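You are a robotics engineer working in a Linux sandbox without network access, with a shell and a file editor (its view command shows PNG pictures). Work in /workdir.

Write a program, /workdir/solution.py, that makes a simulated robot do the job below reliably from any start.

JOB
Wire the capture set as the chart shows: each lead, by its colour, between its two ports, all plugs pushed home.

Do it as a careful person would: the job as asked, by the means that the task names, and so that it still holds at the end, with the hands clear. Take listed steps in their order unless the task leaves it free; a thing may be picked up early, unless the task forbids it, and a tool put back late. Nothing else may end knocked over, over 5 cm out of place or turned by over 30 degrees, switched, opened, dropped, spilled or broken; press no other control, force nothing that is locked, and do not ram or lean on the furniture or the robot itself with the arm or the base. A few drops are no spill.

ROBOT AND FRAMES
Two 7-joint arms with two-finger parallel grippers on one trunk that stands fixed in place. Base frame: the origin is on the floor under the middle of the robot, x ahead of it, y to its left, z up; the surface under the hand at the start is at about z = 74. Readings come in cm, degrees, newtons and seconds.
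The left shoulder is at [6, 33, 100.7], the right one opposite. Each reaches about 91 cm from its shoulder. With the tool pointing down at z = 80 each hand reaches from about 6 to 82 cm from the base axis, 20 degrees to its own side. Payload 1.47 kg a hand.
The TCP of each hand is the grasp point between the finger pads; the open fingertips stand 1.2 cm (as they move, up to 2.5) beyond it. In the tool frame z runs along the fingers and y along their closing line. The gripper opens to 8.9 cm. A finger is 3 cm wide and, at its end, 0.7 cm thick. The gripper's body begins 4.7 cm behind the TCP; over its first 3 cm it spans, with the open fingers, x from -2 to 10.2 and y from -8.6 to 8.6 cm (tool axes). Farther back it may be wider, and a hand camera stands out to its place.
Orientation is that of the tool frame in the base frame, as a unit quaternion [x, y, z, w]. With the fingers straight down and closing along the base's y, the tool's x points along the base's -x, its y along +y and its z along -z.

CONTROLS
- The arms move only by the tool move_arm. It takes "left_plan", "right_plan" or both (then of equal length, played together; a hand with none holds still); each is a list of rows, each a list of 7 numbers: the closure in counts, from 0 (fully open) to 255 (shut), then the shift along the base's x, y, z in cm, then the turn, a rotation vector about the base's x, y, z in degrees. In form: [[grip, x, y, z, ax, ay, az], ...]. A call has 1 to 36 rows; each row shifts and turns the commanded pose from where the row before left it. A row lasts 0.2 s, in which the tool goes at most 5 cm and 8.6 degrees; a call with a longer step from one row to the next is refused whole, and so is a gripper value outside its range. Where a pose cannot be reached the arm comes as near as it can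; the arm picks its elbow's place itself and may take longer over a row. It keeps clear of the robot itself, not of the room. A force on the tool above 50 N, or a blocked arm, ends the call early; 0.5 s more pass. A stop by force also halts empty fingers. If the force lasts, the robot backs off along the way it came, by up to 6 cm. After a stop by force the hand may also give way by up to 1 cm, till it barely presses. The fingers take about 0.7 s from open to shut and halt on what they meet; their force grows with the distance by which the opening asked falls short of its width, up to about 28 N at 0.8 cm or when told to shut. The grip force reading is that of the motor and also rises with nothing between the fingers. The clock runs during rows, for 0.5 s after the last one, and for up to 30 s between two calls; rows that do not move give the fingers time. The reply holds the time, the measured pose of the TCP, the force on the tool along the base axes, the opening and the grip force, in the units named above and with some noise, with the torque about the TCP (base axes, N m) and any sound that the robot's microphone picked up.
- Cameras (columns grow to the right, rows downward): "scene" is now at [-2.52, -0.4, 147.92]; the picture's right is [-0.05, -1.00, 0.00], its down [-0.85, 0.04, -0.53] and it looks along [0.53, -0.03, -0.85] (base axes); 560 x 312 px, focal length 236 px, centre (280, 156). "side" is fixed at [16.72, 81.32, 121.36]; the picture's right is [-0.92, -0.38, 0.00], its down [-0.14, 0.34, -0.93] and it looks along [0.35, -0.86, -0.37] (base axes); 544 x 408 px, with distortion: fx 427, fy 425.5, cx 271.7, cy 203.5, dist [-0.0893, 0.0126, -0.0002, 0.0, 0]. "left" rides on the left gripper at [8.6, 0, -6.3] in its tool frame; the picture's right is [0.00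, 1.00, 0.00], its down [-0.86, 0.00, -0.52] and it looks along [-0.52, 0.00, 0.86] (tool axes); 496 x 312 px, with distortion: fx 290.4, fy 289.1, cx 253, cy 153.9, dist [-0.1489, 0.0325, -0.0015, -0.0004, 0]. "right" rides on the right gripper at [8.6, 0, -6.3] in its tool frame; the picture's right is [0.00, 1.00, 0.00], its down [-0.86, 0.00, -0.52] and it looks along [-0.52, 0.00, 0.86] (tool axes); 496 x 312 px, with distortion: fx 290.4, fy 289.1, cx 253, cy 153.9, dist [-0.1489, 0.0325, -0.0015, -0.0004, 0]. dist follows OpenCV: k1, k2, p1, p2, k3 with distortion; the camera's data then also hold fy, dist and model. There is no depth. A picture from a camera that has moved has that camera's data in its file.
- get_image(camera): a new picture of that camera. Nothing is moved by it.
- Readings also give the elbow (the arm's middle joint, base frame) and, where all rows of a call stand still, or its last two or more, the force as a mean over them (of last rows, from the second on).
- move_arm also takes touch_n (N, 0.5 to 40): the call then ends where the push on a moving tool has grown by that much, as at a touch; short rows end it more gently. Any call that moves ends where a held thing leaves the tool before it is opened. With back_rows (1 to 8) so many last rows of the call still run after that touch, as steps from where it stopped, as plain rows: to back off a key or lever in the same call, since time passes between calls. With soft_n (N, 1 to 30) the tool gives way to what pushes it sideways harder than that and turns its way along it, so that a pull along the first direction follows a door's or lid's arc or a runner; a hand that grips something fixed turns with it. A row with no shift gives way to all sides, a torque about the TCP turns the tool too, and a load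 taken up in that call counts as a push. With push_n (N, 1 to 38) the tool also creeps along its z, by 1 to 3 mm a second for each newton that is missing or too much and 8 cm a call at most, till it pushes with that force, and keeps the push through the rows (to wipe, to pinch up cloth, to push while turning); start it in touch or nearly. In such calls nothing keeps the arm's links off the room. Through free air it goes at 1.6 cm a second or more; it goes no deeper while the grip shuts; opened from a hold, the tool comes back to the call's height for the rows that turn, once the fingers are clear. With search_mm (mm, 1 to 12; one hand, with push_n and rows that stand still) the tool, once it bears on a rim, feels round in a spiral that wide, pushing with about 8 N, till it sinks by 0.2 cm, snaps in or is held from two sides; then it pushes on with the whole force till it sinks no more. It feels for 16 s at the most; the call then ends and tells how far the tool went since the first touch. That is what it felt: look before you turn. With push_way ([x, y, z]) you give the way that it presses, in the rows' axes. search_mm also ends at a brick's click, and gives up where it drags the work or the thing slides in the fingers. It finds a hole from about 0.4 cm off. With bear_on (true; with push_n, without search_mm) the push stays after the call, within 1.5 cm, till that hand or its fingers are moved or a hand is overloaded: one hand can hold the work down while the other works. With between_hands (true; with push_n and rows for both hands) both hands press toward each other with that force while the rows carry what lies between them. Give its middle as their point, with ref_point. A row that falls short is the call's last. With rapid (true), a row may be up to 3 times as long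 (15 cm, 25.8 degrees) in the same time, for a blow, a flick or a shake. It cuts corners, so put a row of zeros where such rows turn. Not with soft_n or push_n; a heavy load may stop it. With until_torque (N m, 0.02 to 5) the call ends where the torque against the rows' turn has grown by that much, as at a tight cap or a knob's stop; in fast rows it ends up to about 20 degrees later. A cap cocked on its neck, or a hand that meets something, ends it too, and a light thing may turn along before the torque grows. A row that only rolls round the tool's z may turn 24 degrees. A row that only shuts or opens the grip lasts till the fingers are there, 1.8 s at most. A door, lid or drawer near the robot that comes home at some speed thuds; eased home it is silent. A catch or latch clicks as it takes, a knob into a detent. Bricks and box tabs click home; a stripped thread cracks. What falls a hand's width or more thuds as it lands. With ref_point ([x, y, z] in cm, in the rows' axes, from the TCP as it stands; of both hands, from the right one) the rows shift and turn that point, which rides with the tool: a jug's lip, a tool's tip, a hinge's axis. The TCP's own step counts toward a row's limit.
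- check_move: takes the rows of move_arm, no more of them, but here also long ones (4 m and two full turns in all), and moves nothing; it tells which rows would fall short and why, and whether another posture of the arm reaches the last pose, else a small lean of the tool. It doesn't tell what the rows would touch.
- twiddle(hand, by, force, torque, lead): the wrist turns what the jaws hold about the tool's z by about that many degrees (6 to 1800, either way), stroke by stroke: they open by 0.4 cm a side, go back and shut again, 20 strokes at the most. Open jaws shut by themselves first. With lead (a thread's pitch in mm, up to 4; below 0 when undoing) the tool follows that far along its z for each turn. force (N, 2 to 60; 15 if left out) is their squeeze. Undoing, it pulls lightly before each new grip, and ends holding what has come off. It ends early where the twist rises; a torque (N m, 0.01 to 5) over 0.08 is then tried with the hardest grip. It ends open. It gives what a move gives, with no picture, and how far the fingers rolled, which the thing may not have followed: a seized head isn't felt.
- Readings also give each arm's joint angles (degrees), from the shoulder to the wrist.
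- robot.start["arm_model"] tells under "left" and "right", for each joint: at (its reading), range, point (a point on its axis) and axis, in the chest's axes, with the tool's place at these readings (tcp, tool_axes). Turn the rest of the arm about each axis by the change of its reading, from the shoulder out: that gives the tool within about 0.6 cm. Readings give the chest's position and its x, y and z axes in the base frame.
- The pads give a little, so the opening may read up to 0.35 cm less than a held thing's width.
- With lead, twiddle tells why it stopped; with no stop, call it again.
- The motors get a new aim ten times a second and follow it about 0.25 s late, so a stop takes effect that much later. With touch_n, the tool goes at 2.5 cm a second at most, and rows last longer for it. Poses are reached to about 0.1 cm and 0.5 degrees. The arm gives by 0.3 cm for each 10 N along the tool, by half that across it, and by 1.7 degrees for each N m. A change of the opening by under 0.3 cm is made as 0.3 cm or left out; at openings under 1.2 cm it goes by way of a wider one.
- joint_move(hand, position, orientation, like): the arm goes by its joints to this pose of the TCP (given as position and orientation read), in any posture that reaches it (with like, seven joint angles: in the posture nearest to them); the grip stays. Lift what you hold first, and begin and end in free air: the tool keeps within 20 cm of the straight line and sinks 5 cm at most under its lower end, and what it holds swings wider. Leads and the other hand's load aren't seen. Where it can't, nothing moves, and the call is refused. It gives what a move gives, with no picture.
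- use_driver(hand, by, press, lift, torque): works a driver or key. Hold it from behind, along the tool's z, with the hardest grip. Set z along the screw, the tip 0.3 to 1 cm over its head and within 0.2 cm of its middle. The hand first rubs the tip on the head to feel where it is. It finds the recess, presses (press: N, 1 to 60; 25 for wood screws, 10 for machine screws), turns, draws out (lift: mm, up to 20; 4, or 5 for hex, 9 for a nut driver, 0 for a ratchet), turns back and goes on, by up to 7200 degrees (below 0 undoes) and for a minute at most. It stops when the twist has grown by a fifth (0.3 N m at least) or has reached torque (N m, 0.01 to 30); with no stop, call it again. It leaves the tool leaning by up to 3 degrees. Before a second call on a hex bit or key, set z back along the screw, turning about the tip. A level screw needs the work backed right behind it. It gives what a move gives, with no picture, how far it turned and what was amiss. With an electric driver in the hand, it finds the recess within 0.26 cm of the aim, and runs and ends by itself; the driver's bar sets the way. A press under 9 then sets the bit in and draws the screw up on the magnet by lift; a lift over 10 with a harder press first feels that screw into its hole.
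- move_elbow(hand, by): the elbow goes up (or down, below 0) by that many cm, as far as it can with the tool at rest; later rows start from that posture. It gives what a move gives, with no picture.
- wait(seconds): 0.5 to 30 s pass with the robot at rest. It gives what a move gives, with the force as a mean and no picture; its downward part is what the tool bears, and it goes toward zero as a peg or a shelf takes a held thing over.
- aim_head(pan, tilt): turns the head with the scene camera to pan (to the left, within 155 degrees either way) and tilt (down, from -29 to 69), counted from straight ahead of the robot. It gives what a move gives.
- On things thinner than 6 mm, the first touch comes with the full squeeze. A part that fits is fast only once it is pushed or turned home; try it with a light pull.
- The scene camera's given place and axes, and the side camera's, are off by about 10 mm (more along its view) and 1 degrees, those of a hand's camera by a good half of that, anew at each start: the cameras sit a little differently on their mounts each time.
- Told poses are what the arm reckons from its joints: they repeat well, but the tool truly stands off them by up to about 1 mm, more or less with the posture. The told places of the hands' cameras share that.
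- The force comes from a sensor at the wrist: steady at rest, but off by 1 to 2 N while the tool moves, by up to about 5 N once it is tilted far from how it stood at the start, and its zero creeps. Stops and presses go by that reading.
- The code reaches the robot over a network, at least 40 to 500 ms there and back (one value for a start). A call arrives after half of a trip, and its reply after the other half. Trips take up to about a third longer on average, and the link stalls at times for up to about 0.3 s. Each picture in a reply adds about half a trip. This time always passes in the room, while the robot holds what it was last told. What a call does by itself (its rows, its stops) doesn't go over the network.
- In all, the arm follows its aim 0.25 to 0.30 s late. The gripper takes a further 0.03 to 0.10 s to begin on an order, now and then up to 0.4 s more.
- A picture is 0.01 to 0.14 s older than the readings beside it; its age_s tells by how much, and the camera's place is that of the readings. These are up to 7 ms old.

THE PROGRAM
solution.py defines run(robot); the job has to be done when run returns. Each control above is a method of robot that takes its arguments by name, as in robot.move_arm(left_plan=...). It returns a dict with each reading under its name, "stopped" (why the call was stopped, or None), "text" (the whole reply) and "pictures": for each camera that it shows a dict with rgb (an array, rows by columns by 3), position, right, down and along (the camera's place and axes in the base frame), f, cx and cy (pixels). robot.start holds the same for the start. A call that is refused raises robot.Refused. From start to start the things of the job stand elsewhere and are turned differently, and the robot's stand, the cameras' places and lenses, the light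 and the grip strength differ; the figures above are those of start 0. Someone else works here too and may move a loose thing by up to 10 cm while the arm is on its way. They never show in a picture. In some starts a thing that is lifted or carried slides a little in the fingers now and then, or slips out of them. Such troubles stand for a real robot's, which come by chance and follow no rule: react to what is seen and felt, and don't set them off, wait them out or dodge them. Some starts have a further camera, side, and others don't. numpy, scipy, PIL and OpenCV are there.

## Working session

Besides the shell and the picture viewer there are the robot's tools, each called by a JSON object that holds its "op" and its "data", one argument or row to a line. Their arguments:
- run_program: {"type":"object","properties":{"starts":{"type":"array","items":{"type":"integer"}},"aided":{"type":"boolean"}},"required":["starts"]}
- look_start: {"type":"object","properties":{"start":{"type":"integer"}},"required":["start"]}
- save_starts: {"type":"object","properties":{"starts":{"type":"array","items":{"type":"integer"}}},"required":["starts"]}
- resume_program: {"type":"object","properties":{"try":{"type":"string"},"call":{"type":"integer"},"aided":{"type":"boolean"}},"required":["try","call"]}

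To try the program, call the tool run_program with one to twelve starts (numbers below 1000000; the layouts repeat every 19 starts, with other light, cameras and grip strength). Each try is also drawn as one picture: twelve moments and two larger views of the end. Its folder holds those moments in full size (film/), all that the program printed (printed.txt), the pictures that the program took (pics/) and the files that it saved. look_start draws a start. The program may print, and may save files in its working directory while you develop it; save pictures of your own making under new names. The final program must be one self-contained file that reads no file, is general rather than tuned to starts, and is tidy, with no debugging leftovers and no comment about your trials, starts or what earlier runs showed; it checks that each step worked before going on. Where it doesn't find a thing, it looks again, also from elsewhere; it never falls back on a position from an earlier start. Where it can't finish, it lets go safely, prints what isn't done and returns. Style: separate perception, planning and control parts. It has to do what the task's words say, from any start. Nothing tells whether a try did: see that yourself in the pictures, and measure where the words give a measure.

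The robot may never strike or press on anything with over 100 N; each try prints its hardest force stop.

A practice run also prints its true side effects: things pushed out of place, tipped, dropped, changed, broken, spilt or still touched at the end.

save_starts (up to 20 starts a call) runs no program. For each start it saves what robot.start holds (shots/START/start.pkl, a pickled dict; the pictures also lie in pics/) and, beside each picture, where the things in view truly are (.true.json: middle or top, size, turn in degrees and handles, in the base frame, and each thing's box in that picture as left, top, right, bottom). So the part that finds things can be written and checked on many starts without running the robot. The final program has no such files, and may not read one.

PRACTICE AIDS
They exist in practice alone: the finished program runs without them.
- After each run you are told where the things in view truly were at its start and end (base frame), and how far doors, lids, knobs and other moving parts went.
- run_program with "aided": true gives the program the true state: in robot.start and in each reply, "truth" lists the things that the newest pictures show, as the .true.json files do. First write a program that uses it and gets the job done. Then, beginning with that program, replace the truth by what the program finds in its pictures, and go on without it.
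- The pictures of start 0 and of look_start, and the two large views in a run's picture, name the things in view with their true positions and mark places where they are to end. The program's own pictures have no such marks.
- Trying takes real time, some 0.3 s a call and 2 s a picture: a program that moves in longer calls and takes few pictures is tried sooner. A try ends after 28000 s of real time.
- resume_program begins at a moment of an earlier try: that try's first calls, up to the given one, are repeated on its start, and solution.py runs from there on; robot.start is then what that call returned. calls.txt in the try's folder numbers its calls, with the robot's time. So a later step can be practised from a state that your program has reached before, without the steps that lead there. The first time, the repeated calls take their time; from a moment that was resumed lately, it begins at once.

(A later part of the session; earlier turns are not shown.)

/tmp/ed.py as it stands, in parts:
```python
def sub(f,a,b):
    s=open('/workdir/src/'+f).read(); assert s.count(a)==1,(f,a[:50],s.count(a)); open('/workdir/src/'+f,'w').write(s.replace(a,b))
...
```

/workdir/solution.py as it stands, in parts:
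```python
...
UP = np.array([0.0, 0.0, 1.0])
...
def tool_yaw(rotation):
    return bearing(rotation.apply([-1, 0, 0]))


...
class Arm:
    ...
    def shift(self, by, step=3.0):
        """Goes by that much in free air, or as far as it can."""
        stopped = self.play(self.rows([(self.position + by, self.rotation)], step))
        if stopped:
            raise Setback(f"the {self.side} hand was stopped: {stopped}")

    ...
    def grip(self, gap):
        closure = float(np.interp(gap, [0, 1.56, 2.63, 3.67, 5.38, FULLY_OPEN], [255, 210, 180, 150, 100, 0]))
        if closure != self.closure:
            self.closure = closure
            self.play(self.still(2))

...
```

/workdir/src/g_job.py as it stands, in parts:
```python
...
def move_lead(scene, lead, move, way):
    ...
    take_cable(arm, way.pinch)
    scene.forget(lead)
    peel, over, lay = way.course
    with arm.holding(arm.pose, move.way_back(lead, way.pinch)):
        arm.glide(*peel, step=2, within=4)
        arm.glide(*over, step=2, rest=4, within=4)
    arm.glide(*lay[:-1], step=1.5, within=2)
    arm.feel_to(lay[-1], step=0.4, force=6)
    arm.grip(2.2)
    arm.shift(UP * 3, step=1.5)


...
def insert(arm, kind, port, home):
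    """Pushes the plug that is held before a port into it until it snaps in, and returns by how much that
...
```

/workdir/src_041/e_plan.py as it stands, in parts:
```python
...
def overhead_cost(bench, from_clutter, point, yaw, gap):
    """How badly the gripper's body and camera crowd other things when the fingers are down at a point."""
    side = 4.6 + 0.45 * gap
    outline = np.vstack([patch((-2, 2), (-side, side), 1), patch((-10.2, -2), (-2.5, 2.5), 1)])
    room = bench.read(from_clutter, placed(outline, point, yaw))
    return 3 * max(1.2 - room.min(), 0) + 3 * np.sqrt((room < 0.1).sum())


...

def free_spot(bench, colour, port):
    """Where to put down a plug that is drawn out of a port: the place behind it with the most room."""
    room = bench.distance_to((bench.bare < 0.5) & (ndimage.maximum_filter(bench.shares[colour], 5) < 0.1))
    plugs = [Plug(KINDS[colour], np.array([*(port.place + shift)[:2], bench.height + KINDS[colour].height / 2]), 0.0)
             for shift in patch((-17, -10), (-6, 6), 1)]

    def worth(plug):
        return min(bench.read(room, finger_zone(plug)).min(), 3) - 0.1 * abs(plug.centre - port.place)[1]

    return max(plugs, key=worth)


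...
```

```bash
cd /workdir && sed -n 330,640p src/e_plan.py
```

```text
                for shares in ((0.15, 0.6, 0.37), (0.5, 1, 0.76), (0.6, 1, 1))]
        up_the_leg = 0.75 * max(pinch.off_middle - 1.5, 0)
        end = self.point + heading(self.yaw) * up_the_leg + UP * (FINGERTIP - CABLE_RADIUS)
        ahead = heading(self.yaw) * (LAID_REACH + 0.3 - up_the_leg)
        hang = end + ahead - heading(self.yaw) + UP * top
        over = [(peel[-1][0] + (hang - peel[-1][0]) * share, tool_rotation(pinch.yaw + swing * share))
                for share in (0.25, 0.5, 0.75, 1)]
        lay = [(end + ahead * (1 - np.cos(angle)) + UP * ((LAID_REACH + 1.3) * np.sin(angle) + 0.4), over[-1][1])
               for angle in np.radians([88, 75, 60, 45, 30, 15, 0])]
        return peel, over, lay

    @staticmethod
    def way_back(lead, pinch):
        """The tool's poses for laying a lifted lead down again where it was."""
        to_plugs = np.mean([plug.centre for plug in lead.plugs], axis=0) - pinch.point
        _, over, lay = Site(pinch.point, bearing(to_plugs)).course(lead, pinch)
        return over[-1:] + lay[:-1]


@dataclass(eq=False)
class Tug:
    """A short drag over the bench, for a lead whose middle can't be got at: a turn about a pivot, and a shift."""
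    pivot: np.ndarray
    turn: float
    shift: np.ndarray
    most_off_middle = 13.0

    def moved(self, points, share=1.0):
        return placed(points - self.pivot, self.pivot + share * self.shift, share * self.turn)

    def outcome(self, lead):
        plugs = [replace(plug, centre=self.moved(plug.centre), yaw=plug.yaw + self.turn) for plug in lead.plugs]
        return Lead(lead.colour, plugs, self.moved(lead.cable))

    def reached(self, side, points):
        return within_reach(side, np.array([points, self.moved(points)]) + UP * FINGERTIP).all(0)

    @staticmethod
    def awkwardness(pinch):
        return 0.0

    def courses(self, lead, pinch, bench, from_clutter):
        poses = [(self.moved(pinch.pose(height)[0], share), tool_rotation(pinch.yaw + self.turn * share))
                 for share, height in ((0, 1), (0.5, 1), (1, 1), (1, 0.3))]
        yield 0.0, (poses[:1], poses[1:3], poses[2:])

    @staticmethod
    def way_back(lead, pinch):
        return [pinch.pose(1)]


def find_sites(bench, ports, lead, from_clutter):
    """Places for laying a lead: lanes that head for the ports, and places crosswise beside them."""
    face, left, right = ports[0].place[0], ports[0].place[1], ports[-1].place[1]
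    level = bench.height + CABLE_RADIUS

    def usable(site):
        crowded = min(overhead_cost(bench, from_clutter, site.point, site.yaw + quarter, 2.2) for quarter in (90, -90))
        return (any(site.reached(side, site.point) for side in SIDES) and not crowded
                and bench.read(from_clutter, site.outcome(lead).area).min() > 2)

    sites = [Site(np.array([face - 28, y, level]), 0.0) for y in np.arange(right - 2, left + 1, 2.0)]
    for side, end in ((1, left), (-1, right)):
        for beyond, yaw in ((0, 90), (3, 90), (7, 90), (24, -90), (28, -90), (33, -90)):
            choices = [Site(np.array([face - back, end + side * beyond, level]), side * yaw)
                       for back in (23.5, 22, 20.5)]
            sites += list(filter(usable, choices))[:1]
    return list(filter(usable, sites))


def find_tugs(bench, lead, from_clutter):
    """Tugs that bring a lead no nearer to the things around it than is safe."""
    pivot = np.mean([plug.centre for plug in lead.plugs], axis=0)
    tugs = [Tug(pivot, turn, np.array([ahead, 0.0, 0.0]))
            for turn, ahead in itertools.product((0, 16, -16, 30, -30), (0, 4, -4)) if turn or ahead]
    least = min(bench.read(from_clutter, lead.area).min(), 1.5)
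    return [tug for tug in tugs if bench.read(from_clutter, tug.outcome(lead).area).min() >= least]


Way = collections.namedtuple("Way", "cost arm pinch course posture")
MOST_WAYS_TRIED = 150


def choose_way(bench, clutter, lead, move, arms, gone=(), favoured=None):
    """The best way for one of these arms to make a move with a lead, once the leads of some colours are
    gone; None if there is none. Pinches near a favoured one are preferred."""
    from_clutter, from_others = bench.distance_to(clutter), bench.room_among(clutter, set(KINDS) - {lead.colour, *gone})
    pinches, ways, best = [], [], None
    for pinch in find_pinches(bench, lead, from_clutter, from_others, move.most_off_middle):
        alike = any(pinch.is_near(other, within=0.8, turn=90) for other in pinches)
        if not alike and any(move.reached(arm.side, pinch.point) for arm in arms):
            pinches.append(pinch)
    for pinch in pinches[:24]:
        taking = pinch.cost + move.awkwardness(pinch) + bool(favoured and not pinch.is_near(favoured))
        for cost, course in move.courses(lead, pinch, bench, from_clutter):
            end, turn = course[-1][-1]
            cost += taking + overhead_cost(bench, from_clutter, end, tool_yaw(turn), pinch.gap)
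            ways += [Way(cost + 0.2 * arm.parked, arm, pinch, course, None)
                     for arm in arms if move.reached(arm.side, pinch.point)]
    for way in sorted(ways, key=lambda way: way.cost)[:MOST_WAYS_TRIED]:
        if way.cost >= (best.cost if best else 10):
            break
        down, (peel, over, lay) = way.pinch.pose(0), way.course
        posture, effort = way.arm.kinematics.course([above(bench, down), down, peel[-1], *over, *lay[::3]])
        if effort < 100 and not (best and best.cost < way.cost + effort / 40):
            best = way._replace(cost=way.cost + effort / 40, posture=posture)
    return best


# ======================================================================================
# Planning: the order of work
# ======================================================================================


def distance(first, second):
    return cKDTree(first[:, :2]).query(second[:, :2])[0].min()


def beside_hull(points, others):
    """How far the others keep outside the points' convex hull; below zero where they reach into it."""
    edges = ConvexHull(points[:, :2]).equations
    return (others[:, :2] @ edges[:, :2].T + edges[:, 2]).max(1).min()


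def first_move(lead, ports):
    """The cost of wiring a lead in the best order, the plug to begin with, and its port. That plug should
    neither drag the other one along nor end close before it, and the lead should not end twisted."""
    moves = []
    for (plug, other), (port, other_port) in itertools.product(*map(itertools.permutations, (lead.plugs, ports))):
        stretch = np.linalg.norm(seated_plug(lead.colour, port).tail - other.tail)
        side = np.sign(plug.centre[1] - other.centre[1])
        beside, twisted = side * (port.place[1] - other.centre[1]), side * (port.place[1] - other_port.place[1]) < 0
        reached = hands_for_plug(lead.colour, plug, port) and hands_for_plug(lead.colour, other, other_port)
        cost = (0.01 * stretch + 0.2 * max(stretch - 22, 0) + 0.6 * np.clip(8 - beside, 0, 8) + 2.5 * twisted
                + 20 * (not reached))
        moves.append((cost, plug, port))
    return min(moves, key=lambda move: move[0])


HERE, WIRED = "here", "wired"


class Order:
    """Finds the cheapest run of moves and wirings that gets the loose leads into their ports.

    A lie is a lead's colour with where it is: HERE as it lies now, after a Tug, at a Site, or WIRED.
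    covers holds the colours of an upper and a lower lead, surcharges are keyed by a colour and a deed,
    and barred holds the steps that are ruled out, each a lie and a move.
    """

    def __init__(self, bench, leads, ports, row, clutter, covers, surcharges):
        self.bench, self.leads, self.ports, self.covers, self.surcharges = bench, leads, ports, covers, surcharges
        self.from_clutter = bench.distance_to(clutter)
        self.from_fixed = bench.room_among(clutter, set(KINDS) - set(leads))
        self.sites = find_sites(bench, row, next(iter(leads.values())), self.from_clutter)
        self.barred = set()
        for name in ("shape", "area", "tugs", "is_covered", "plug_room", "in_the_way", "wiring", "crowding", "is_at",
                     "hands", "pinches", "pinch_costs", "pinch_room"):
            setattr(self, name, functools.cache(getattr(self, name)))

    def shape(self, lie):
        colour, at = lie
        if at == WIRED:
            return plain_lead(colour, [seated_plug(colour, port) for port in self.ports[colour]])
        return self.leads[colour] if at == HERE else at.outcome(self.leads[colour])

    def area(self, lie):
        return self.shape(lie).area

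    def tugs(self, colour):
        return find_tugs(self.bench, self.leads[colour], self.from_clutter)

    @staticmethod
    def scatter(lie):
        """By how much a lead may come to lie otherwise than its shape."""
        return 0.0 if lie[1] in (HERE, WIRED) else 1.2

    def is_covered(self, lie, other):
        if (other[0], lie[0]) not in self.covers or any(isinstance(at, Site) or at == WIRED for _, at in (lie, other)):
            return False
        return distance(self.area(lie), self.area(other)) < 0.5

    def plug_room(self, lie, other=None):
        """The cost of taking a lead's plugs next to another lead, or next to what is fixed."""
        zone = np.vstack([finger_zone(plug) for plug in self.shape(lie).plugs])
        room = distance(self.area(other), zone) if other else self.bench.read(self.from_fixed, zone).min()
        return 6 * max(0.8 - room, 0) + (0 if lie[1] == HERE else 0.5 * max(2.3 - room, 0))

    def in_the_way(self, lie, other):
        """The cost of another loose lead lying where this one passes on its way to its ports."""
        beside = beside_hull(np.vstack([self.area(lie), self.area((lie[0], WIRED))]), self.area(other))
        return 1.5 * np.clip(0.3 + self.scatter(other) - beside, 0, 4) + 8 * self.is_covered(lie, other)

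    def wiring(self, lie):
        """The cost of wiring a lead, apart from the other loose leads."""
        lead = self.shape(lie)
        askew = max(abs(wrap(plug.yaw)) for plug in lead.plugs)
        cramped = min(distance(finger_zone(plug), np.vstack([lead.cable[16:-16], other.area]))
                      for plug, other in itertools.permutations(lead.plugs))
        overhead = sum(overhead_cost(self.bench, self.from_clutter, plug.centre - 2 * heading(plug.yaw), plug.yaw,
                                     plug.kind.width + PLUG_PLAY) for plug in lead.plugs)
        on_edge = bool(lead.fold) and not KINDS[lead.colour].round_port
        cost = (first_move(lead, self.ports[lead.colour])[0] + overhead + 0.03 * max(askew - 40, 0)
                + 6 * max(0.6 - cramped, 0) + 8 * on_edge + self.plug_room(lie))
        if lie[1] == HERE:
            under_cable = min(self.bench.read(self.from_fixed, plug.top).min() for plug in lead.plugs) < 0.1
            cost += 5 * under_cable + self.surcharges[lead.colour, "wire"]
        return cost

    def crowding(self, lie, other):
        """The cost of bringing a lead to lie next to another loose one, with the fingers at its middle."""
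        lead = self.shape(lie)
        finger_room = distance(self.area(other), lead.middle[None]) - self.scatter(other)
        if isinstance(lie[1], Tug):
            return max(2 - distance(self.area(other), lead.cable[32:-32]), 0)
        room = distance(self.area(other), self.area(lie))
        if room < 0.6:
            return np.inf
        interleaved = beside_hull(self.area(lie), self.area(other)) < 0
        return 0.5 * max(2 + self.scatter(other) - room, 0) + max(3.5 - finger_room, 0) + 2 * interleaved

    def is_at(self, colour, site):
        """Whether a lead already lies as it would at a site, and about as well."""
        away = cKDTree(self.area((colour, site))[:, :2]).query(self.area((colour, HERE))[:, :2])[0]
        return away.max() < 3 and self.wiring((colour, HERE)) < self.wiring((colour, site)) + 1.5

    def hands(self, site):
        return {side for side in SIDES if site.reached(side, site.point)}

    def pinches(self, lie, most_off_middle):
        return find_pinches(self.bench, self.shape(lie), self.from_clutter, self.from_fixed, most_off_middle)

    def pinch_costs(self, lie, move):
        """For each pinch of a lead, the cost of making a move with it."""
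        pinches = self.pinches(lie, move.most_off_middle)
        points = np.reshape([pinch.point for pinch in pinches], (-1, 3))
        reached = np.any([move.reached(side, points) for side in SIDES], axis=0)
        return np.where(reached, [max(pinch.cost, 0) + move.awkwardness(pinch) for pinch in pinches], np.inf)

    def pinch_room(self, lie, most_off_middle, other):
        """For each pinch of a lead, the cost of another lead lying near it."""
        jaws = np.array([pinch.jaws[:, :2] for pinch in self.pinches(lie, most_off_middle)])
        if not len(jaws) or distance(self.area(lie), self.area(other)) > 5:
            return 0.0
        room = cKDTree(self.area(other)[:, :2]).query(jaws, distance_upper_bound=2)[0].min(1)
        return tightness(room - CABLE_RADIUS - 0.5 * self.scatter(lie))

    def lifting(self, lie, move, others):
        """The cost of taking a lead up for a move."""
        colour, at = lie
        cost = 1 + self.surcharges[colour, "move"]
        if isinstance(at, Site):
            return cost if at is not move and self.hands(at) & self.hands(move) else np.inf
        if (lie, move) in self.barred or at == HERE and isinstance(move, Site) and self.is_at(colour, move):
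            return np.inf
        pinching = (self.pinch_costs(lie, move)
                    + sum(self.pinch_room(lie, move.most_off_middle, other) for other in others))
        tangle = 2 * sum(self.is_covered(lie, other) for other in others) + self.leads[colour].is_looped
        return (cost + pinching.min(initial=np.inf) + (4 if isinstance(move, Site) else 2) * tangle
                + self.surcharges[colour, type(move)] * (at == HERE))

    def bar(self, lie, move, within):
        """Rules a step out, together with those that go to within a distance of the same place."""
        self.barred |= {(lie, move)} | {(lie, site) for site in self.sites if isinstance(move, Site)
                                        and site.yaw == move.yaw and np.linalg.norm(site.point - move.point) < within}

    def steps(self, state):
        """The steps that can follow a state, each a lie and a move or WIRED, with their costs."""
        for lie in state:
            colour, at = lie
            if at == WIRED:
                continue
            others = [other for other in state if other != lie]
            loose = [other for other in others if other[1] != WIRED]
            yield lie, WIRED, (self.wiring(lie) + sum(self.plug_room(lie, other) for other in others)
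                               + sum(self.in_the_way(lie, other) for other in loose))
            costs = {site: self.lifting(lie, site, others) for site in self.sites}
            if at == HERE and min(costs.values(), default=np.inf) > 4 + self.surcharges[colour, "move"]:
                costs |= {tug: self.lifting(lie, tug, others) for tug in self.tugs(colour)}
            for move, cost in costs.items():
                if np.isfinite(cost):
                    yield lie, move, cost + sum(self.crowding((colour, move), other) for other in loose)

    def best(self):
        """The cheapest run of steps."""
        def least_left(state):
            return sum(min(self.wiring(lie), 1.2) for lie in state if lie[1] != WIRED)

        done, ties = set(), itertools.count(1)
        queue = [(0.0, 0, 0.0, tuple((colour, HERE) for colour in self.leads), ())]
        while True:
            _, _, cost, state, run = heapq.heappop(queue)
            if all(at == WIRED for _, at in state):
                DEBUG.append((round(float(cost), 2), len(done), " ".join(_show((lie[0], move)) for lie, move in run)))
                return run
            if state in done:
                continue
            done.add(state)
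            for lie, move, price in self.steps(state):
                after = tuple((lie[0], move) if old == lie else old for old in state)
                if np.isfinite(price) and after not in done:
                    total = cost + price
                    heapq.heappush(queue, (total + least_left(after), next(ties), total, after, (*run, (lie, move))))
```

```bash
cd /workdir && cat src/d_leads.py
```

```text
# ======================================================================================
# Perception: the bench and the leads on it
# ======================================================================================


@dataclass
class Plug:
    """A plug: the middle of its moulded body, the way its tip points, and by how much that is raised."""
    kind: Kind
    centre: np.ndarray
    yaw: float
    pitch: float = 0.0

    def points(self, own):
        """Points given in the plug's own axes."""
        return self.centre + Rotation.from_euler("yz", [-self.pitch, self.yaw], degrees=True).apply(own)

    @property
    def tail(self):
        return self.centre - heading(self.yaw) * (self.kind.length / 2 + BOOT_LENGTH)

    @property
    def area(self):
        half = self.kind.length / 2
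        return placed(patch((-half, half + self.kind.tip), (-self.kind.width / 2, self.kind.width / 2), 0.4),
                      self.centre, self.yaw)

    @property
    def top(self):
        """Points along the middle of the body's upper side."""
        return placed(patch((-1.2, 1.2), (-0.3, 0.3)), self.centre + UP * self.kind.height / 2, self.yaw)

    def resting_on(self, height):
        """The plug shifted up or down till its body or its tip touches the bench."""
        tip = [self.kind.length / 2 + self.kind.tip, 0, -CABLE_RADIUS]
        lowest = self.points(np.vstack([body_corners(self.kind), tip]))[:, 2].min()
        return replace(self, centre=self.centre + UP * (height - lowest))


@dataclass
class Lead:
    """A lead as it lies: its plugs, and its cable's course from the first of them to the second."""
    colour: str
    plugs: list
    cable: np.ndarray

    @property
    def middle(self):
        return self.cable[len(self.cable) // 2]

    @property
    def area(self):
        return np.vstack([self.cable] + [plug.area for plug in self.plugs])

    @property
    def inward(self):
        """The way from the cable's middle into its bend."""
        middle = len(self.cable) // 2
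        return bearing(self.cable[middle - 24:middle + 25].mean(0) - self.middle)

    def is_looped(self):
        return self.looped.any()

    @property
    def looped(self):
        """For each point of the cable, whether it lies on a closed loop."""
        looped = np.zeros(len(self.cable), bool)
        for first, last in cKDTree(self.cable[:, :2]).query_pairs(0.9):
            looped[first:last + 1] |= 5 < (last - first) * CABLE_STEP < 22
        return looped

    @property
    def fold(self):
        """A bend that stands upright shows as a loop too narrow for the cable to lie in, and turns the
        plugs on edge. Gives a point just inside its end and the way along it, or None."""
        loop = self.cable[self.looped]
        if not 0 < len(loop) * CABLE_STEP < 17:
            return None
        centre = loop.mean(0)
        way = bearing(loop[0] + loop[-1] - 2 * centre)
        if np.ptp(loop @ heading(way + 90)) > 2.2:
            return None
        return centre + heading(way) * (((loop - centre) @ heading(way)).min() + 1.3), way


class Bench:
    """A map of the bench from above, kept up from the newest views."""
    STEP = 0.2
    CORNER = np.array([0.0, -70.0])

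    def __init__(self, height):
        x, y = np.mgrid[0:80:self.STEP, 0:140:self.STEP] + self.CORNER[:, None, None]
        self.cells = np.dstack([x, y, np.zeros_like(x)])
        self.shares = {colour: np.zeros_like(x) for colour in KINDS}
        self.bare = np.zeros_like(x)
        self.shunned = np.zeros(x.shape, bool)
        self.front = 0.0
        self.set_height(height)

    def set_height(self, height):
        self.height = height
        self.cells[..., 2] = height + CABLE_LEVEL

    def update(self, view, centre, radius):
        """Takes over what the view shows within a radius."""
        fresh = (np.linalg.norm(self.cells[..., :2] - centre[:2], axis=2) < radius) & view.sees(self.cells)
        self.bare[fresh] = view.sample(view.bare, self.cells[fresh])
        for colour, share in self.shares.items():
            share[fresh] = view.sample(view.shares[colour], self.cells[fresh])

    def read(self, layer, points):
        index = (np.asarray(points)[..., :2] - self.CORNER) / self.STEP
        return ndimage.map_coordinates(layer, [index[..., 0], index[..., 1]], order=1)

    def coloured(self, colours):
        return np.max([np.zeros_like(self.bare)] + [self.shares[colour] for colour in colours], axis=0)

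    def slender(self, colour):
        """The shares of a colour, without things of that colour that are broader than any plug."""
        depth = self.distance_to(ndimage.gaussian_filter(self.shares[colour], 1.5) < 0.3)
        broad = ndimage.binary_propagation(depth > 2.2, mask=depth > 0.6)
        return self.shares[colour] * (self.distance_to(broad) > 1.2)

    def distance_to(self, mask):
        return ndimage.distance_transform_edt(~mask) * self.STEP

    def distance_from(self, points):
        return cKDTree(points[:, :2]).query(self.cells[..., :2], distance_upper_bound=3)[0]

    def room_among(self, clutter, colours):
        """The distance to clutter, to leads of these colours, and to spots where a grasp has failed."""
        return self.distance_to(clutter | self.shunned | (self.coloured(colours) > 0.3))

    def shun(self, point):
        self.shunned |= self.distance_from(point[None]) < self.STEP

    def forget(self, lead):
        """Wipes a lead off the map, as it no longer lies there."""
        self.shares[lead.colour][:] = 0
        self.bare[self.distance_from(lead.area) < 1.5] = 1

    def clutter(self, leads):
        """Where there is something else than bare bench, thin cables and these leads."""
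        taken = self.bare < 0.5
        for lead in leads:
            taken &= self.distance_from(lead.area) > 1.0
        return ndimage.binary_opening(taken, np.ones((6, 6)))

    def back_edge(self):
        """The x at which the widest strip of bare bench ends."""
        middle = np.abs(self.cells[0, :, 1]) < 12
        strips = ndimage.label(self.bare[:, middle].mean(1) > 0.4)[0]
        return self.cells[strips == 1 + np.bincount(strips)[1:].argmax(), 0, 0].max()


def find_plugs(bench, colour):
    """The plugs of this colour that the map shows, the clearest first."""
    kind = KINDS[colour]
    own = np.minimum(bench.slender(colour) / 0.75, 1)
    perhaps = np.maximum(own, 0.7 * np.minimum(bench.coloured(set(KINDS) - {colour}) / 0.4, 1))
    long, wide = kind.length / 2, kind.width / 2
    body = patch((-long + 0.2, long - 0.2), (-wide + 0.15, wide - 0.15), 0.3)
    boot = patch((-long - BOOT_LENGTH - 0.4, -long - 0.4), (0, 0))
    around = np.vstack([patch((-long - 0.5, long + 0.5), (y, y), 0.4) for y in (-wide - 0.45, wide + 0.45)]
                       + [patch((long + 0.5, long + 0.9), (-wide, wide), 0.4)])

    solid = ndimage.gaussian_filter(own, 0.45 / bench.STEP)
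    peaks = (solid == ndimage.maximum_filter(solid, 9)) & (solid > 0.55)
    found = []
    for peak in bench.cells[peaks]:
        centres = (peak + patch((-1, 1), (-1, 1)))[:, None]

        def likeness(yaw):
            on_body, on_boot, beside = (bench.read(layer, placed(part, centres, yaw)).mean(1)
                                        for layer, part in ((perhaps, body), (perhaps, boot), (own, around)))
            score = 0.7 * on_body + 0.3 * on_boot - beside
            return score.max(), yaw, centres[score >= score.max() - 0.01].mean((0, 1))

        found.append(max(map(likeness, range(-180, 180, 6)), key=lambda match: match[0]))
    plugs = []
    for score, yaw, centre in sorted(found, key=lambda match: -match[0]):
        if score > 0.6 and all(np.linalg.norm((centre - plug.centre)[:2]) > 1.3 for plug in plugs):
            plugs.append(Plug(kind, np.array([*centre[:2], bench.height + kind.height / 2]), yaw))
    return plugs


class Courses:
    """The smooth courses that a cable of one colour may take over the map, as a graph whose nodes
    are a cell and a direction."""
    MOVES = np.array(sorted(((a, b) for a in range(-2, 3) for b in range(-2, 3) if np.gcd(a, b) == 1), key=bearing))

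    def __init__(self, bench, colour):
        self.bench = bench
        own = ndimage.gaussian_filter(bench.slender(colour), 0.7)
        hidden = ndimage.maximum_filter(bench.coloured(set(KINDS) - {colour}), 3) > 0.2
        self.doubt = 1 - np.maximum(0.8 * np.minimum(own / 0.25, 1) + 0.2 * own, 0.5 * hidden)
        near = np.pad((bench.distance_to(own > 0.1) < np.where(hidden, 2.5, 1.0))[2:-2, 2:-2], 2)
        index = np.where(near, np.cumsum(near).reshape(near.shape) - 1, -1)
        cells, count = np.argwhere(near), len(self.MOVES)
        self.points = bench.cells[near]
        self.plain = np.flatnonzero(own[near] > 0.2)
        edges = []
        for k, move in enumerate(self.MOVES):
            reached = index[tuple((cells + move).T)]
            begin = np.flatnonzero(reached >= 0)
            doubt = (self.doubt[near][begin] + self.doubt[near][reached[begin]]) / 2
            cost = np.linalg.norm(move) * bench.STEP * (0.3 + 2 * doubt)
            edges += [(cost + 0.15 * abs(turn), begin * count + (k + turn) % count, reached[begin] * count + k)
                      for turn in (-1, 0, 1)]
        cost, begin, end = map(np.concatenate, zip(*edges))
        self.graph = csr_matrix((cost, (begin, end)), shape=(len(cells) * count,) * 2)

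    def from_plug(self, plug):
        """The cheapest courses from a plug's tail to every node: their costs and each node's forerunner."""
        cell = np.linalg.norm((self.points - plug.tail)[:, :2], axis=1).argmin()
        backward = np.flatnonzero(unit(self.MOVES) @ heading(plug.yaw)[:2] < -0.6)
        costs, forerunners, _ = dijkstra(self.graph, indices=cell * len(self.MOVES) + backward,
                                         return_predecessors=True, min_only=True)
        return costs.reshape(-1, len(self.MOVES)), forerunners

    def between(self, first, second):
        """Courses from one plug to the other, each by way of another point that has the colour."""
        count = len(self.MOVES)
        totals = first[0] + np.roll(second[0], count // 2, axis=1)
        remaining = self.plain[np.argsort(totals[self.plain].min(1))]
        while len(remaining) and np.isfinite(totals[remaining[0]].min()):
            cell, k = remaining[0], totals[remaining[0]].argmin()
            nodes = (self.back_from(first[1], cell * count + k)[::-1]
                     + self.back_from(second[1], cell * count + (k + count // 2) % count)[1:])
            points = self.points[np.array(nodes) // count]
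            remaining = remaining[cKDTree(points).query(self.points[remaining])[0] > 0.7]
            yield evenly_spaced(ndimage.gaussian_filter1d(points, 1.5, axis=0, mode="nearest"), CABLE_STEP)

    @staticmethod
    def back_from(forerunners, node):
        nodes = [node]
        while forerunners[nodes[-1]] >= 0:
            nodes.append(forerunners[nodes[-1]])
        return nodes


def find_lead(bench, colour, heaped=False):
    """The lead of this colour, if the map shows both its plugs and the cable between them. With
    heaped, one plug may lie on the other."""
    plugs = find_plugs(bench, colour)[:5]
    if len(plugs) < 2 - heaped:
        return None
    courses = Courses(bench, colour)
    coloured = bench.shares[colour] > 0.2
    pairs = itertools.combinations_with_replacement if heaped else itertools.combinations
    best, least = None, np.inf
    for (first, a), (second, b) in pairs([(plug, courses.from_plug(plug)) for plug in plugs], 2):
        for cable in courses.between(a, b):
            doubt, misfit = bench.read(courses.doubt, cable).mean(), abs(len(cable) * CABLE_STEP - CABLE_LENGTH)
            if doubt > 0.45 or misfit > 7:
                continue
            lead = Lead(colour, [first, second], cable)
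            away = cKDTree(lead.area[:, :2]).query(bench.cells[coloured][:, :2])[0]
            left_over = (away > 0.6) & (away < 6)
            fault = 10 * doubt + 0.3 * misfit + bench.shares[colour][coloured][left_over].sum() * bench.STEP ** 2
            if fault < least:
                best, least = lead, fault
    return best


SIDEWAYS = np.arange(-1.2, 1.21, 0.05)


def crosswise(cable):
    return unit(np.cross(UP, np.gradient(cable, axis=0)))


def across(view, colour, cable):
    """The shares of a colour on a short line across a cable's course, at each of its points."""
    return view.sample(view.shares[colour], cable[:, None] + SIDEWAYS[:, None] * crosswise(cable)[:, None])


def followed(view, lead, centre):
    """The lead with its cable, near a centre, shifted sideways to where a near view shows it; None
    if the view shows it elsewhere."""
    ridge = ndimage.gaussian_filter(across(view, lead.colour, lead.cable), (2, 3), mode="nearest")
    ridge *= np.exp(-SIDEWAYS ** 2 / 3)
    near = np.linalg.norm(lead.cable - centre, axis=1) < 5
    shown = near & (ridge.max(1) > 0.2)
    if shown.sum() < 0.7 * near.sum():
        return None
    shifts = np.interp(np.arange(len(near)), np.flatnonzero(shown), SIDEWAYS[ridge.argmax(1)][shown])
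    return replace(lead, cable=lead.cable + ndimage.gaussian_filter1d(shifts, 2)[:, None] * crosswise(lead.cable))


def meeting_points(lead, other):
    """The points of a lead at which another one touches or crosses it."""
    return lead.area[cKDTree(other.area[:, :2]).query(lead.area[:, :2])[0] < 0.5]


def hidden_points(view, lead, other):
    """The points of a lead that a near view shows to lie under another lead."""
    cable = evenly_spaced(lead.cable, 0.1)
    seen = view.sees(cable)
    widths = (across(view, lead.colour, cable)[:, np.abs(SIDEWAYS) < 0.5] > 0.3).sum(1)
    crossed = (across(view, other.colour, cable)[:, np.abs(SIDEWAYS) < 0.2] > 0.3).any(1)
    thin = widths < 0.5 * np.median(widths[seen]) if seen.any() else seen
    tops = np.vstack([plug.top for plug in lead.plugs])
    covered = view.sees(tops) & (view.sample(view.shares[other.colour], tops) > 0.5)
    return np.vstack([cable[seen & crossed & thin], tops[covered]])


def lies_under(view, lead, other):
    """Whether lifting a lead by its middle would lift the other: going out from the middle either
    way, the lead passes under the other before it passes over it."""
    course = cKDTree(np.vstack([lead.plugs[0].centre, lead.cable, lead.plugs[1].centre])[:, :2])
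    under, over = (course.query(points[:, :2])[1] - course.n // 2
                   for points in (hidden_points(view, lead, other), hidden_points(view, other, lead)))

    def first(crossings):
        return crossings[crossings >= 0].min(initial=course.n)

    return any(first(way * under) < first(way * over) for way in (1, -1))


def body_corners(kind):
    """The corners of a plug's moulded body in its own axes."""
    angles = np.radians(np.arange(0, 360, 30))
    bevelled = np.vstack([np.array([(1, 0.65), (0.8, 1)]) * signs for signs in itertools.product((1, -1), repeat=2)])
    section = np.c_[np.cos(angles), np.sin(angles)] if kind.round_port else bevelled
    return np.array([(x, y, z) for x in (-1, 1) for y, z in section]) * [kind.length, kind.width, kind.height] / 2


def fit_plug(view, colour, plug):
    """The plug shifted and turned on its level till its outline fits a near view, and the share of that
    outline which is amiss."""
    body = body_corners(plug.kind)
    boot = body_corners(Kind(BOOT_LENGTH, 0.65, 0.65, 0, True)) - [(plug.kind.length + BOOT_LENGTH) / 2, 0, 0]
    scale = view.focal[0] / np.linalg.norm(plug.centre - view.origin)
    square = (view.project(plug.centre) + np.mgrid[-4 * scale:4 * scale, -4 * scale:4 * scale].reshape(2, -1).T).round()

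    def moved(x, y, yaw):
        return replace(plug, centre=plug.centre + [x, y, 0], yaw=plug.yaw + yaw)

    def outside(change, part, pixels):
        edges = ConvexHull(view.project(moved(*change).points(part))).equations
        return (pixels @ edges[:, :2].T + edges[:, 2]).max(1) / scale

    change = np.zeros(3)
    for blur in (0.25, 0.15, 0.08):
        pixels = square[outside(change, body, square) < 0.6]
        seen = np.clip(4 * read_pixels(view.shares[colour], pixels) - 1.7, 0, 1)

        def misses(trial):
            beyond = np.minimum(outside(trial, body, pixels), outside(trial, boot, pixels))
            return 0.5 - 0.5 * np.tanh(beyond / blur) - seen

        fit = least_squares(misses, change, x_scale=[1, 1, 30], diff_step=1e-3, max_nfev=30)
        change = fit.x
    return moved(*change), (np.abs(fit.fun) > 0.7).sum() / max((fit.fun + seen > 0.5).sum(), 1)


def find_pitch(views, colour, plug):
    """By how much a plug's tip is raised: its axis lies in the plane that each of two views sees it in.
    A plug that seems about level is taken to be so."""
    for _ in range(3):
        fits = [fit_plug(view, colour, plug) for view in views]
        if max(amiss for _, amiss in fits) > 0.35:
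            return 0.0
        axis = unit(np.cross(*(np.cross(*(fitted.points([(0, 0, 0), (1, 0, 0)]) - view.origin))
                               for view, (fitted, _) in zip(views, fits))))
        rise = axis[2] * np.sign(axis @ heading(plug.yaw))
        plug = replace(fits[0][0], pitch=float(np.clip(np.degrees(np.arcsin(rise)), -30, 30)))
    return 0.0 if -0.5 < plug.pitch < 7.5 else plug.pitch - 1.5


def is_under_cable(view, colour, plug):
    """Whether a near view shows another lead on a plug's upper side."""
    long, wide = plug.kind.length / 2, plug.kind.width / 2 - 0.1
    top = plug.points(patch((-long, long), (-wide, wide), 0.1) + UP * plug.kind.height / 2)
    others = np.max([view.shares[other] for other in KINDS if other != colour], axis=0) > 0.5
    return view.sample(1.0 * others, top).mean() > 0.007


def seated_plug(colour, port):
    kind = KINDS[colour]
    return Plug(kind, port.place - [kind.length / 2, 0, 0], 0.0)


def plug_front(view, colour, port):
    """The x at which a near view shows the front of a plug's body at a port; None if no plug of this colour
    is in it. A plug that sits askew has been pulled at, and counts as a little farther out."""
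    seated = seated_plug(colour, port)
    fitted, amiss = fit_plug(view, colour, seated)
    out, aside, _ = seated.centre - fitted.centre
    DEBUG.append(('seat', out, aside, fitted.yaw, amiss))
    if amiss < 0.35 and abs(aside) < 0.4 and abs(fitted.yaw) < 15 and -0.6 < out < seated.kind.tip:
        return port.place[0] - out - np.clip(0.1 * (abs(fitted.yaw) - 1.2), 0, 0.2)
    return None
```

```bash
cd /workdir && cat /tmp/ed.py | head -30; cat build.sh; python3 - <<'E'
import sys
sys.path.insert(0,'/tmp')
from ed import sub
sub('e_plan.py','''def free_spot(bench, colour, port):''','''def release_gap(lead):
    """The opening that lets go of a cable: wide where an upright bend may rest on a finger."""
    return 5.5 if lead.is_looped else 2.2


def free_spot(bench, colour, port):''')
sub('e_plan.py','''overhead_cost(bench, from_clutter, end, tool_yaw(turn), pinch.gap)''','''overhead_cost(bench, from_clutter, end, tool_yaw(turn), release_gap(lead))''')
sub('g_job.py','''    arm.grip(2.2)
    arm.shift(UP * 3, step=1.5)
''','''    arm.grip(release_gap(lead))
    arm.shift(UP * 3, step=1.5)
''')
E
./build.sh && python3 exp/lint.py; awk 'length>120' solution.py | grep -v DEBUG | head
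```

```text
def sub(f,a,b):
    s=open('/workdir/src/'+f).read(); assert s.count(a)==1,(f,a[:50],s.count(a)); open('/workdir/src/'+f,'w').write(s.replace(a,b))
def between(f,a,b,new):
    s=open('/workdir/src/'+f).read(); i=s.index(a); j=s.index(b,i) if b else len(s); open('/workdir/src/'+f,'w').write(s[:i]+new+s[j:])
#!/bin/sh
cd /workdir
python3 - "$1" <<'P'
import sys,glob,re,ast
text="\n\n\n".join(open(f).read().strip("\n") for f in sorted(glob.glob("src/[a-y]_*.py")))+"\n"
if sys.argv[1]=="final":
    text="".join(l for l in text.splitlines(True) if "DEBUG" not in l)
else:
    text+="".join(open(f).read() for f in ["exp/shim.py",*filter(None,sys.argv[1:])])
ast.parse(text); open("solution.py","w").write(text); print(text.count("\n"),"lines")
P
2242 lines
unused import time
unused def _truth
unused local awkwardness pinch
unused local courses bench
unused local courses from_clutter
unused local courses lead
unused local way_back lead
unused def __getattr__
unused attr npic
1562 169 DEBUG.append(('search', self.position, self.force, self.reading.get(f'the {self.side} tool went since the first touch'), (self.reading['stopped'] or '')[28:90]))
1863 129 DEBUG.append(('pinch', arm.side, way.pinch.point, way.pinch.yaw, way.pinch.gap, way.pinch.off_middle, float(way.pinch.cost)))
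2187 162 return c[0].upper() if a == WIRED else (c[0] + '@%d,%d,%d' % (*a.point[:2].round(), a.yaw) if isinstance(a, Site) else c[0] + '~%d,%d' % (a.turn, a.shift[0]))
2189 128 _REC.notes.append('%4d %6.1f %s' % (len(_REC.calls), _REC.clock, text)); open('notes.txt', 'a').write(_REC.notes[-1] + '\n')
2192 142 s.robot = robot; s.start = robot.start; s.Refused = robot.Refused; s.calls = []; s.notes = []; s.clock = 0; s.truth = None; s.npic = 0
2202 128 s.truth = r.get('truth'); cv2.imwrite('p%04d.jpg' % len(s.calls), r['pictures'][kw['camera']]['rgb'][..., ::-1])
2206 198 return [(np.round(np.array(t['centre']) - heading(t['yaw'] + 90) * KINDS[colour].tip / 2, 2).tolist(), wrap(t['yaw'] + 90), t['tilt']) for t in _REC.truth or [] if t['name'] == colour + ' plug']
2223 174 _wrap(Scene, 'get_bearings', after=lambda j, r: note('face %.2f table %.2f z %.2f y %s' % (j.face, j.bench.height, j.row[0].place[2], np.array([p.place[1] for p in j.row]))))
2226 129 _wrapf('plug_in', before=lambda j, l, p, port: note('== PLUG %s %s %s -> %.1f' % (l.colour, p.centre[:2], p.yaw, port.place[1])))
2228 195 _wrap(Scene, 'survey', after=lambda j, r, *a: note('survey ' + ' '.join('%s:%s' % (c[0], [np.r_[p.centre[:2], p.yaw].round().astype(int).tolist() for p in l.plugs]) for c, l in j.leads.items())))
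2233 132 if _REC and _sys.exception() and not isinstance(_sys.exception(), Setback): note(traceback.format_exc()); raise _sys.exception()
undefined set()
    return c[0].upper() if a == WIRED else (c[0] + '@%d,%d,%d' % (*a.point[:2].round(), a.yaw) if isinstance(a, Site) else c[0] + '~%d,%d' % (a.turn, a.shift[0]))
    _REC.notes.append('%4d %6.1f %s' % (len(_REC.calls), _REC.clock, text)); open('notes.txt', 'a').write(_REC.notes[-1] + '\n')
        s.robot = robot; s.start = robot.start; s.Refused = robot.Refused; s.calls = []; s.notes = []; s.clock = 0; s.truth = None; s.npic = 0
                s.truth = r.get('truth'); cv2.imwrite('p%04d.jpg' % len(s.calls), r['pictures'][kw['camera']]['rgb'][..., ::-1])
    return [(np.round(np.array(t['centre']) - heading(t['yaw'] + 90) * KINDS[colour].tip / 2, 2).tolist(), wrap(t['yaw'] + 90), t['tilt']) for t in _REC.truth or [] if t['name'] == colour + ' plug']
_wrap(Scene, 'get_bearings', after=lambda j, r: note('face %.2f table %.2f z %.2f y %s' % (j.face, j.bench.height, j.row[0].place[2], np.array([p.place[1] for p in j.row]))))
_wrapf('plug_in', before=lambda j, l, p, port: note('== PLUG %s %s %s -> %.1f' % (l.colour, p.centre[:2], p.yaw, port.place[1])))
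_wrap(Scene, 'survey', after=lambda j, r, *a: note('survey ' + ' '.join('%s:%s' % (c[0], [np.r_[p.centre[:2], p.yaw].round().astype(int).tolist() for p in l.plugs]) for c, l in j.leads.items())))
    if _REC and _sys.exception() and not isinstance(_sys.exception(), Setback): note(traceback.format_exc()); raise _sys.exception()
```

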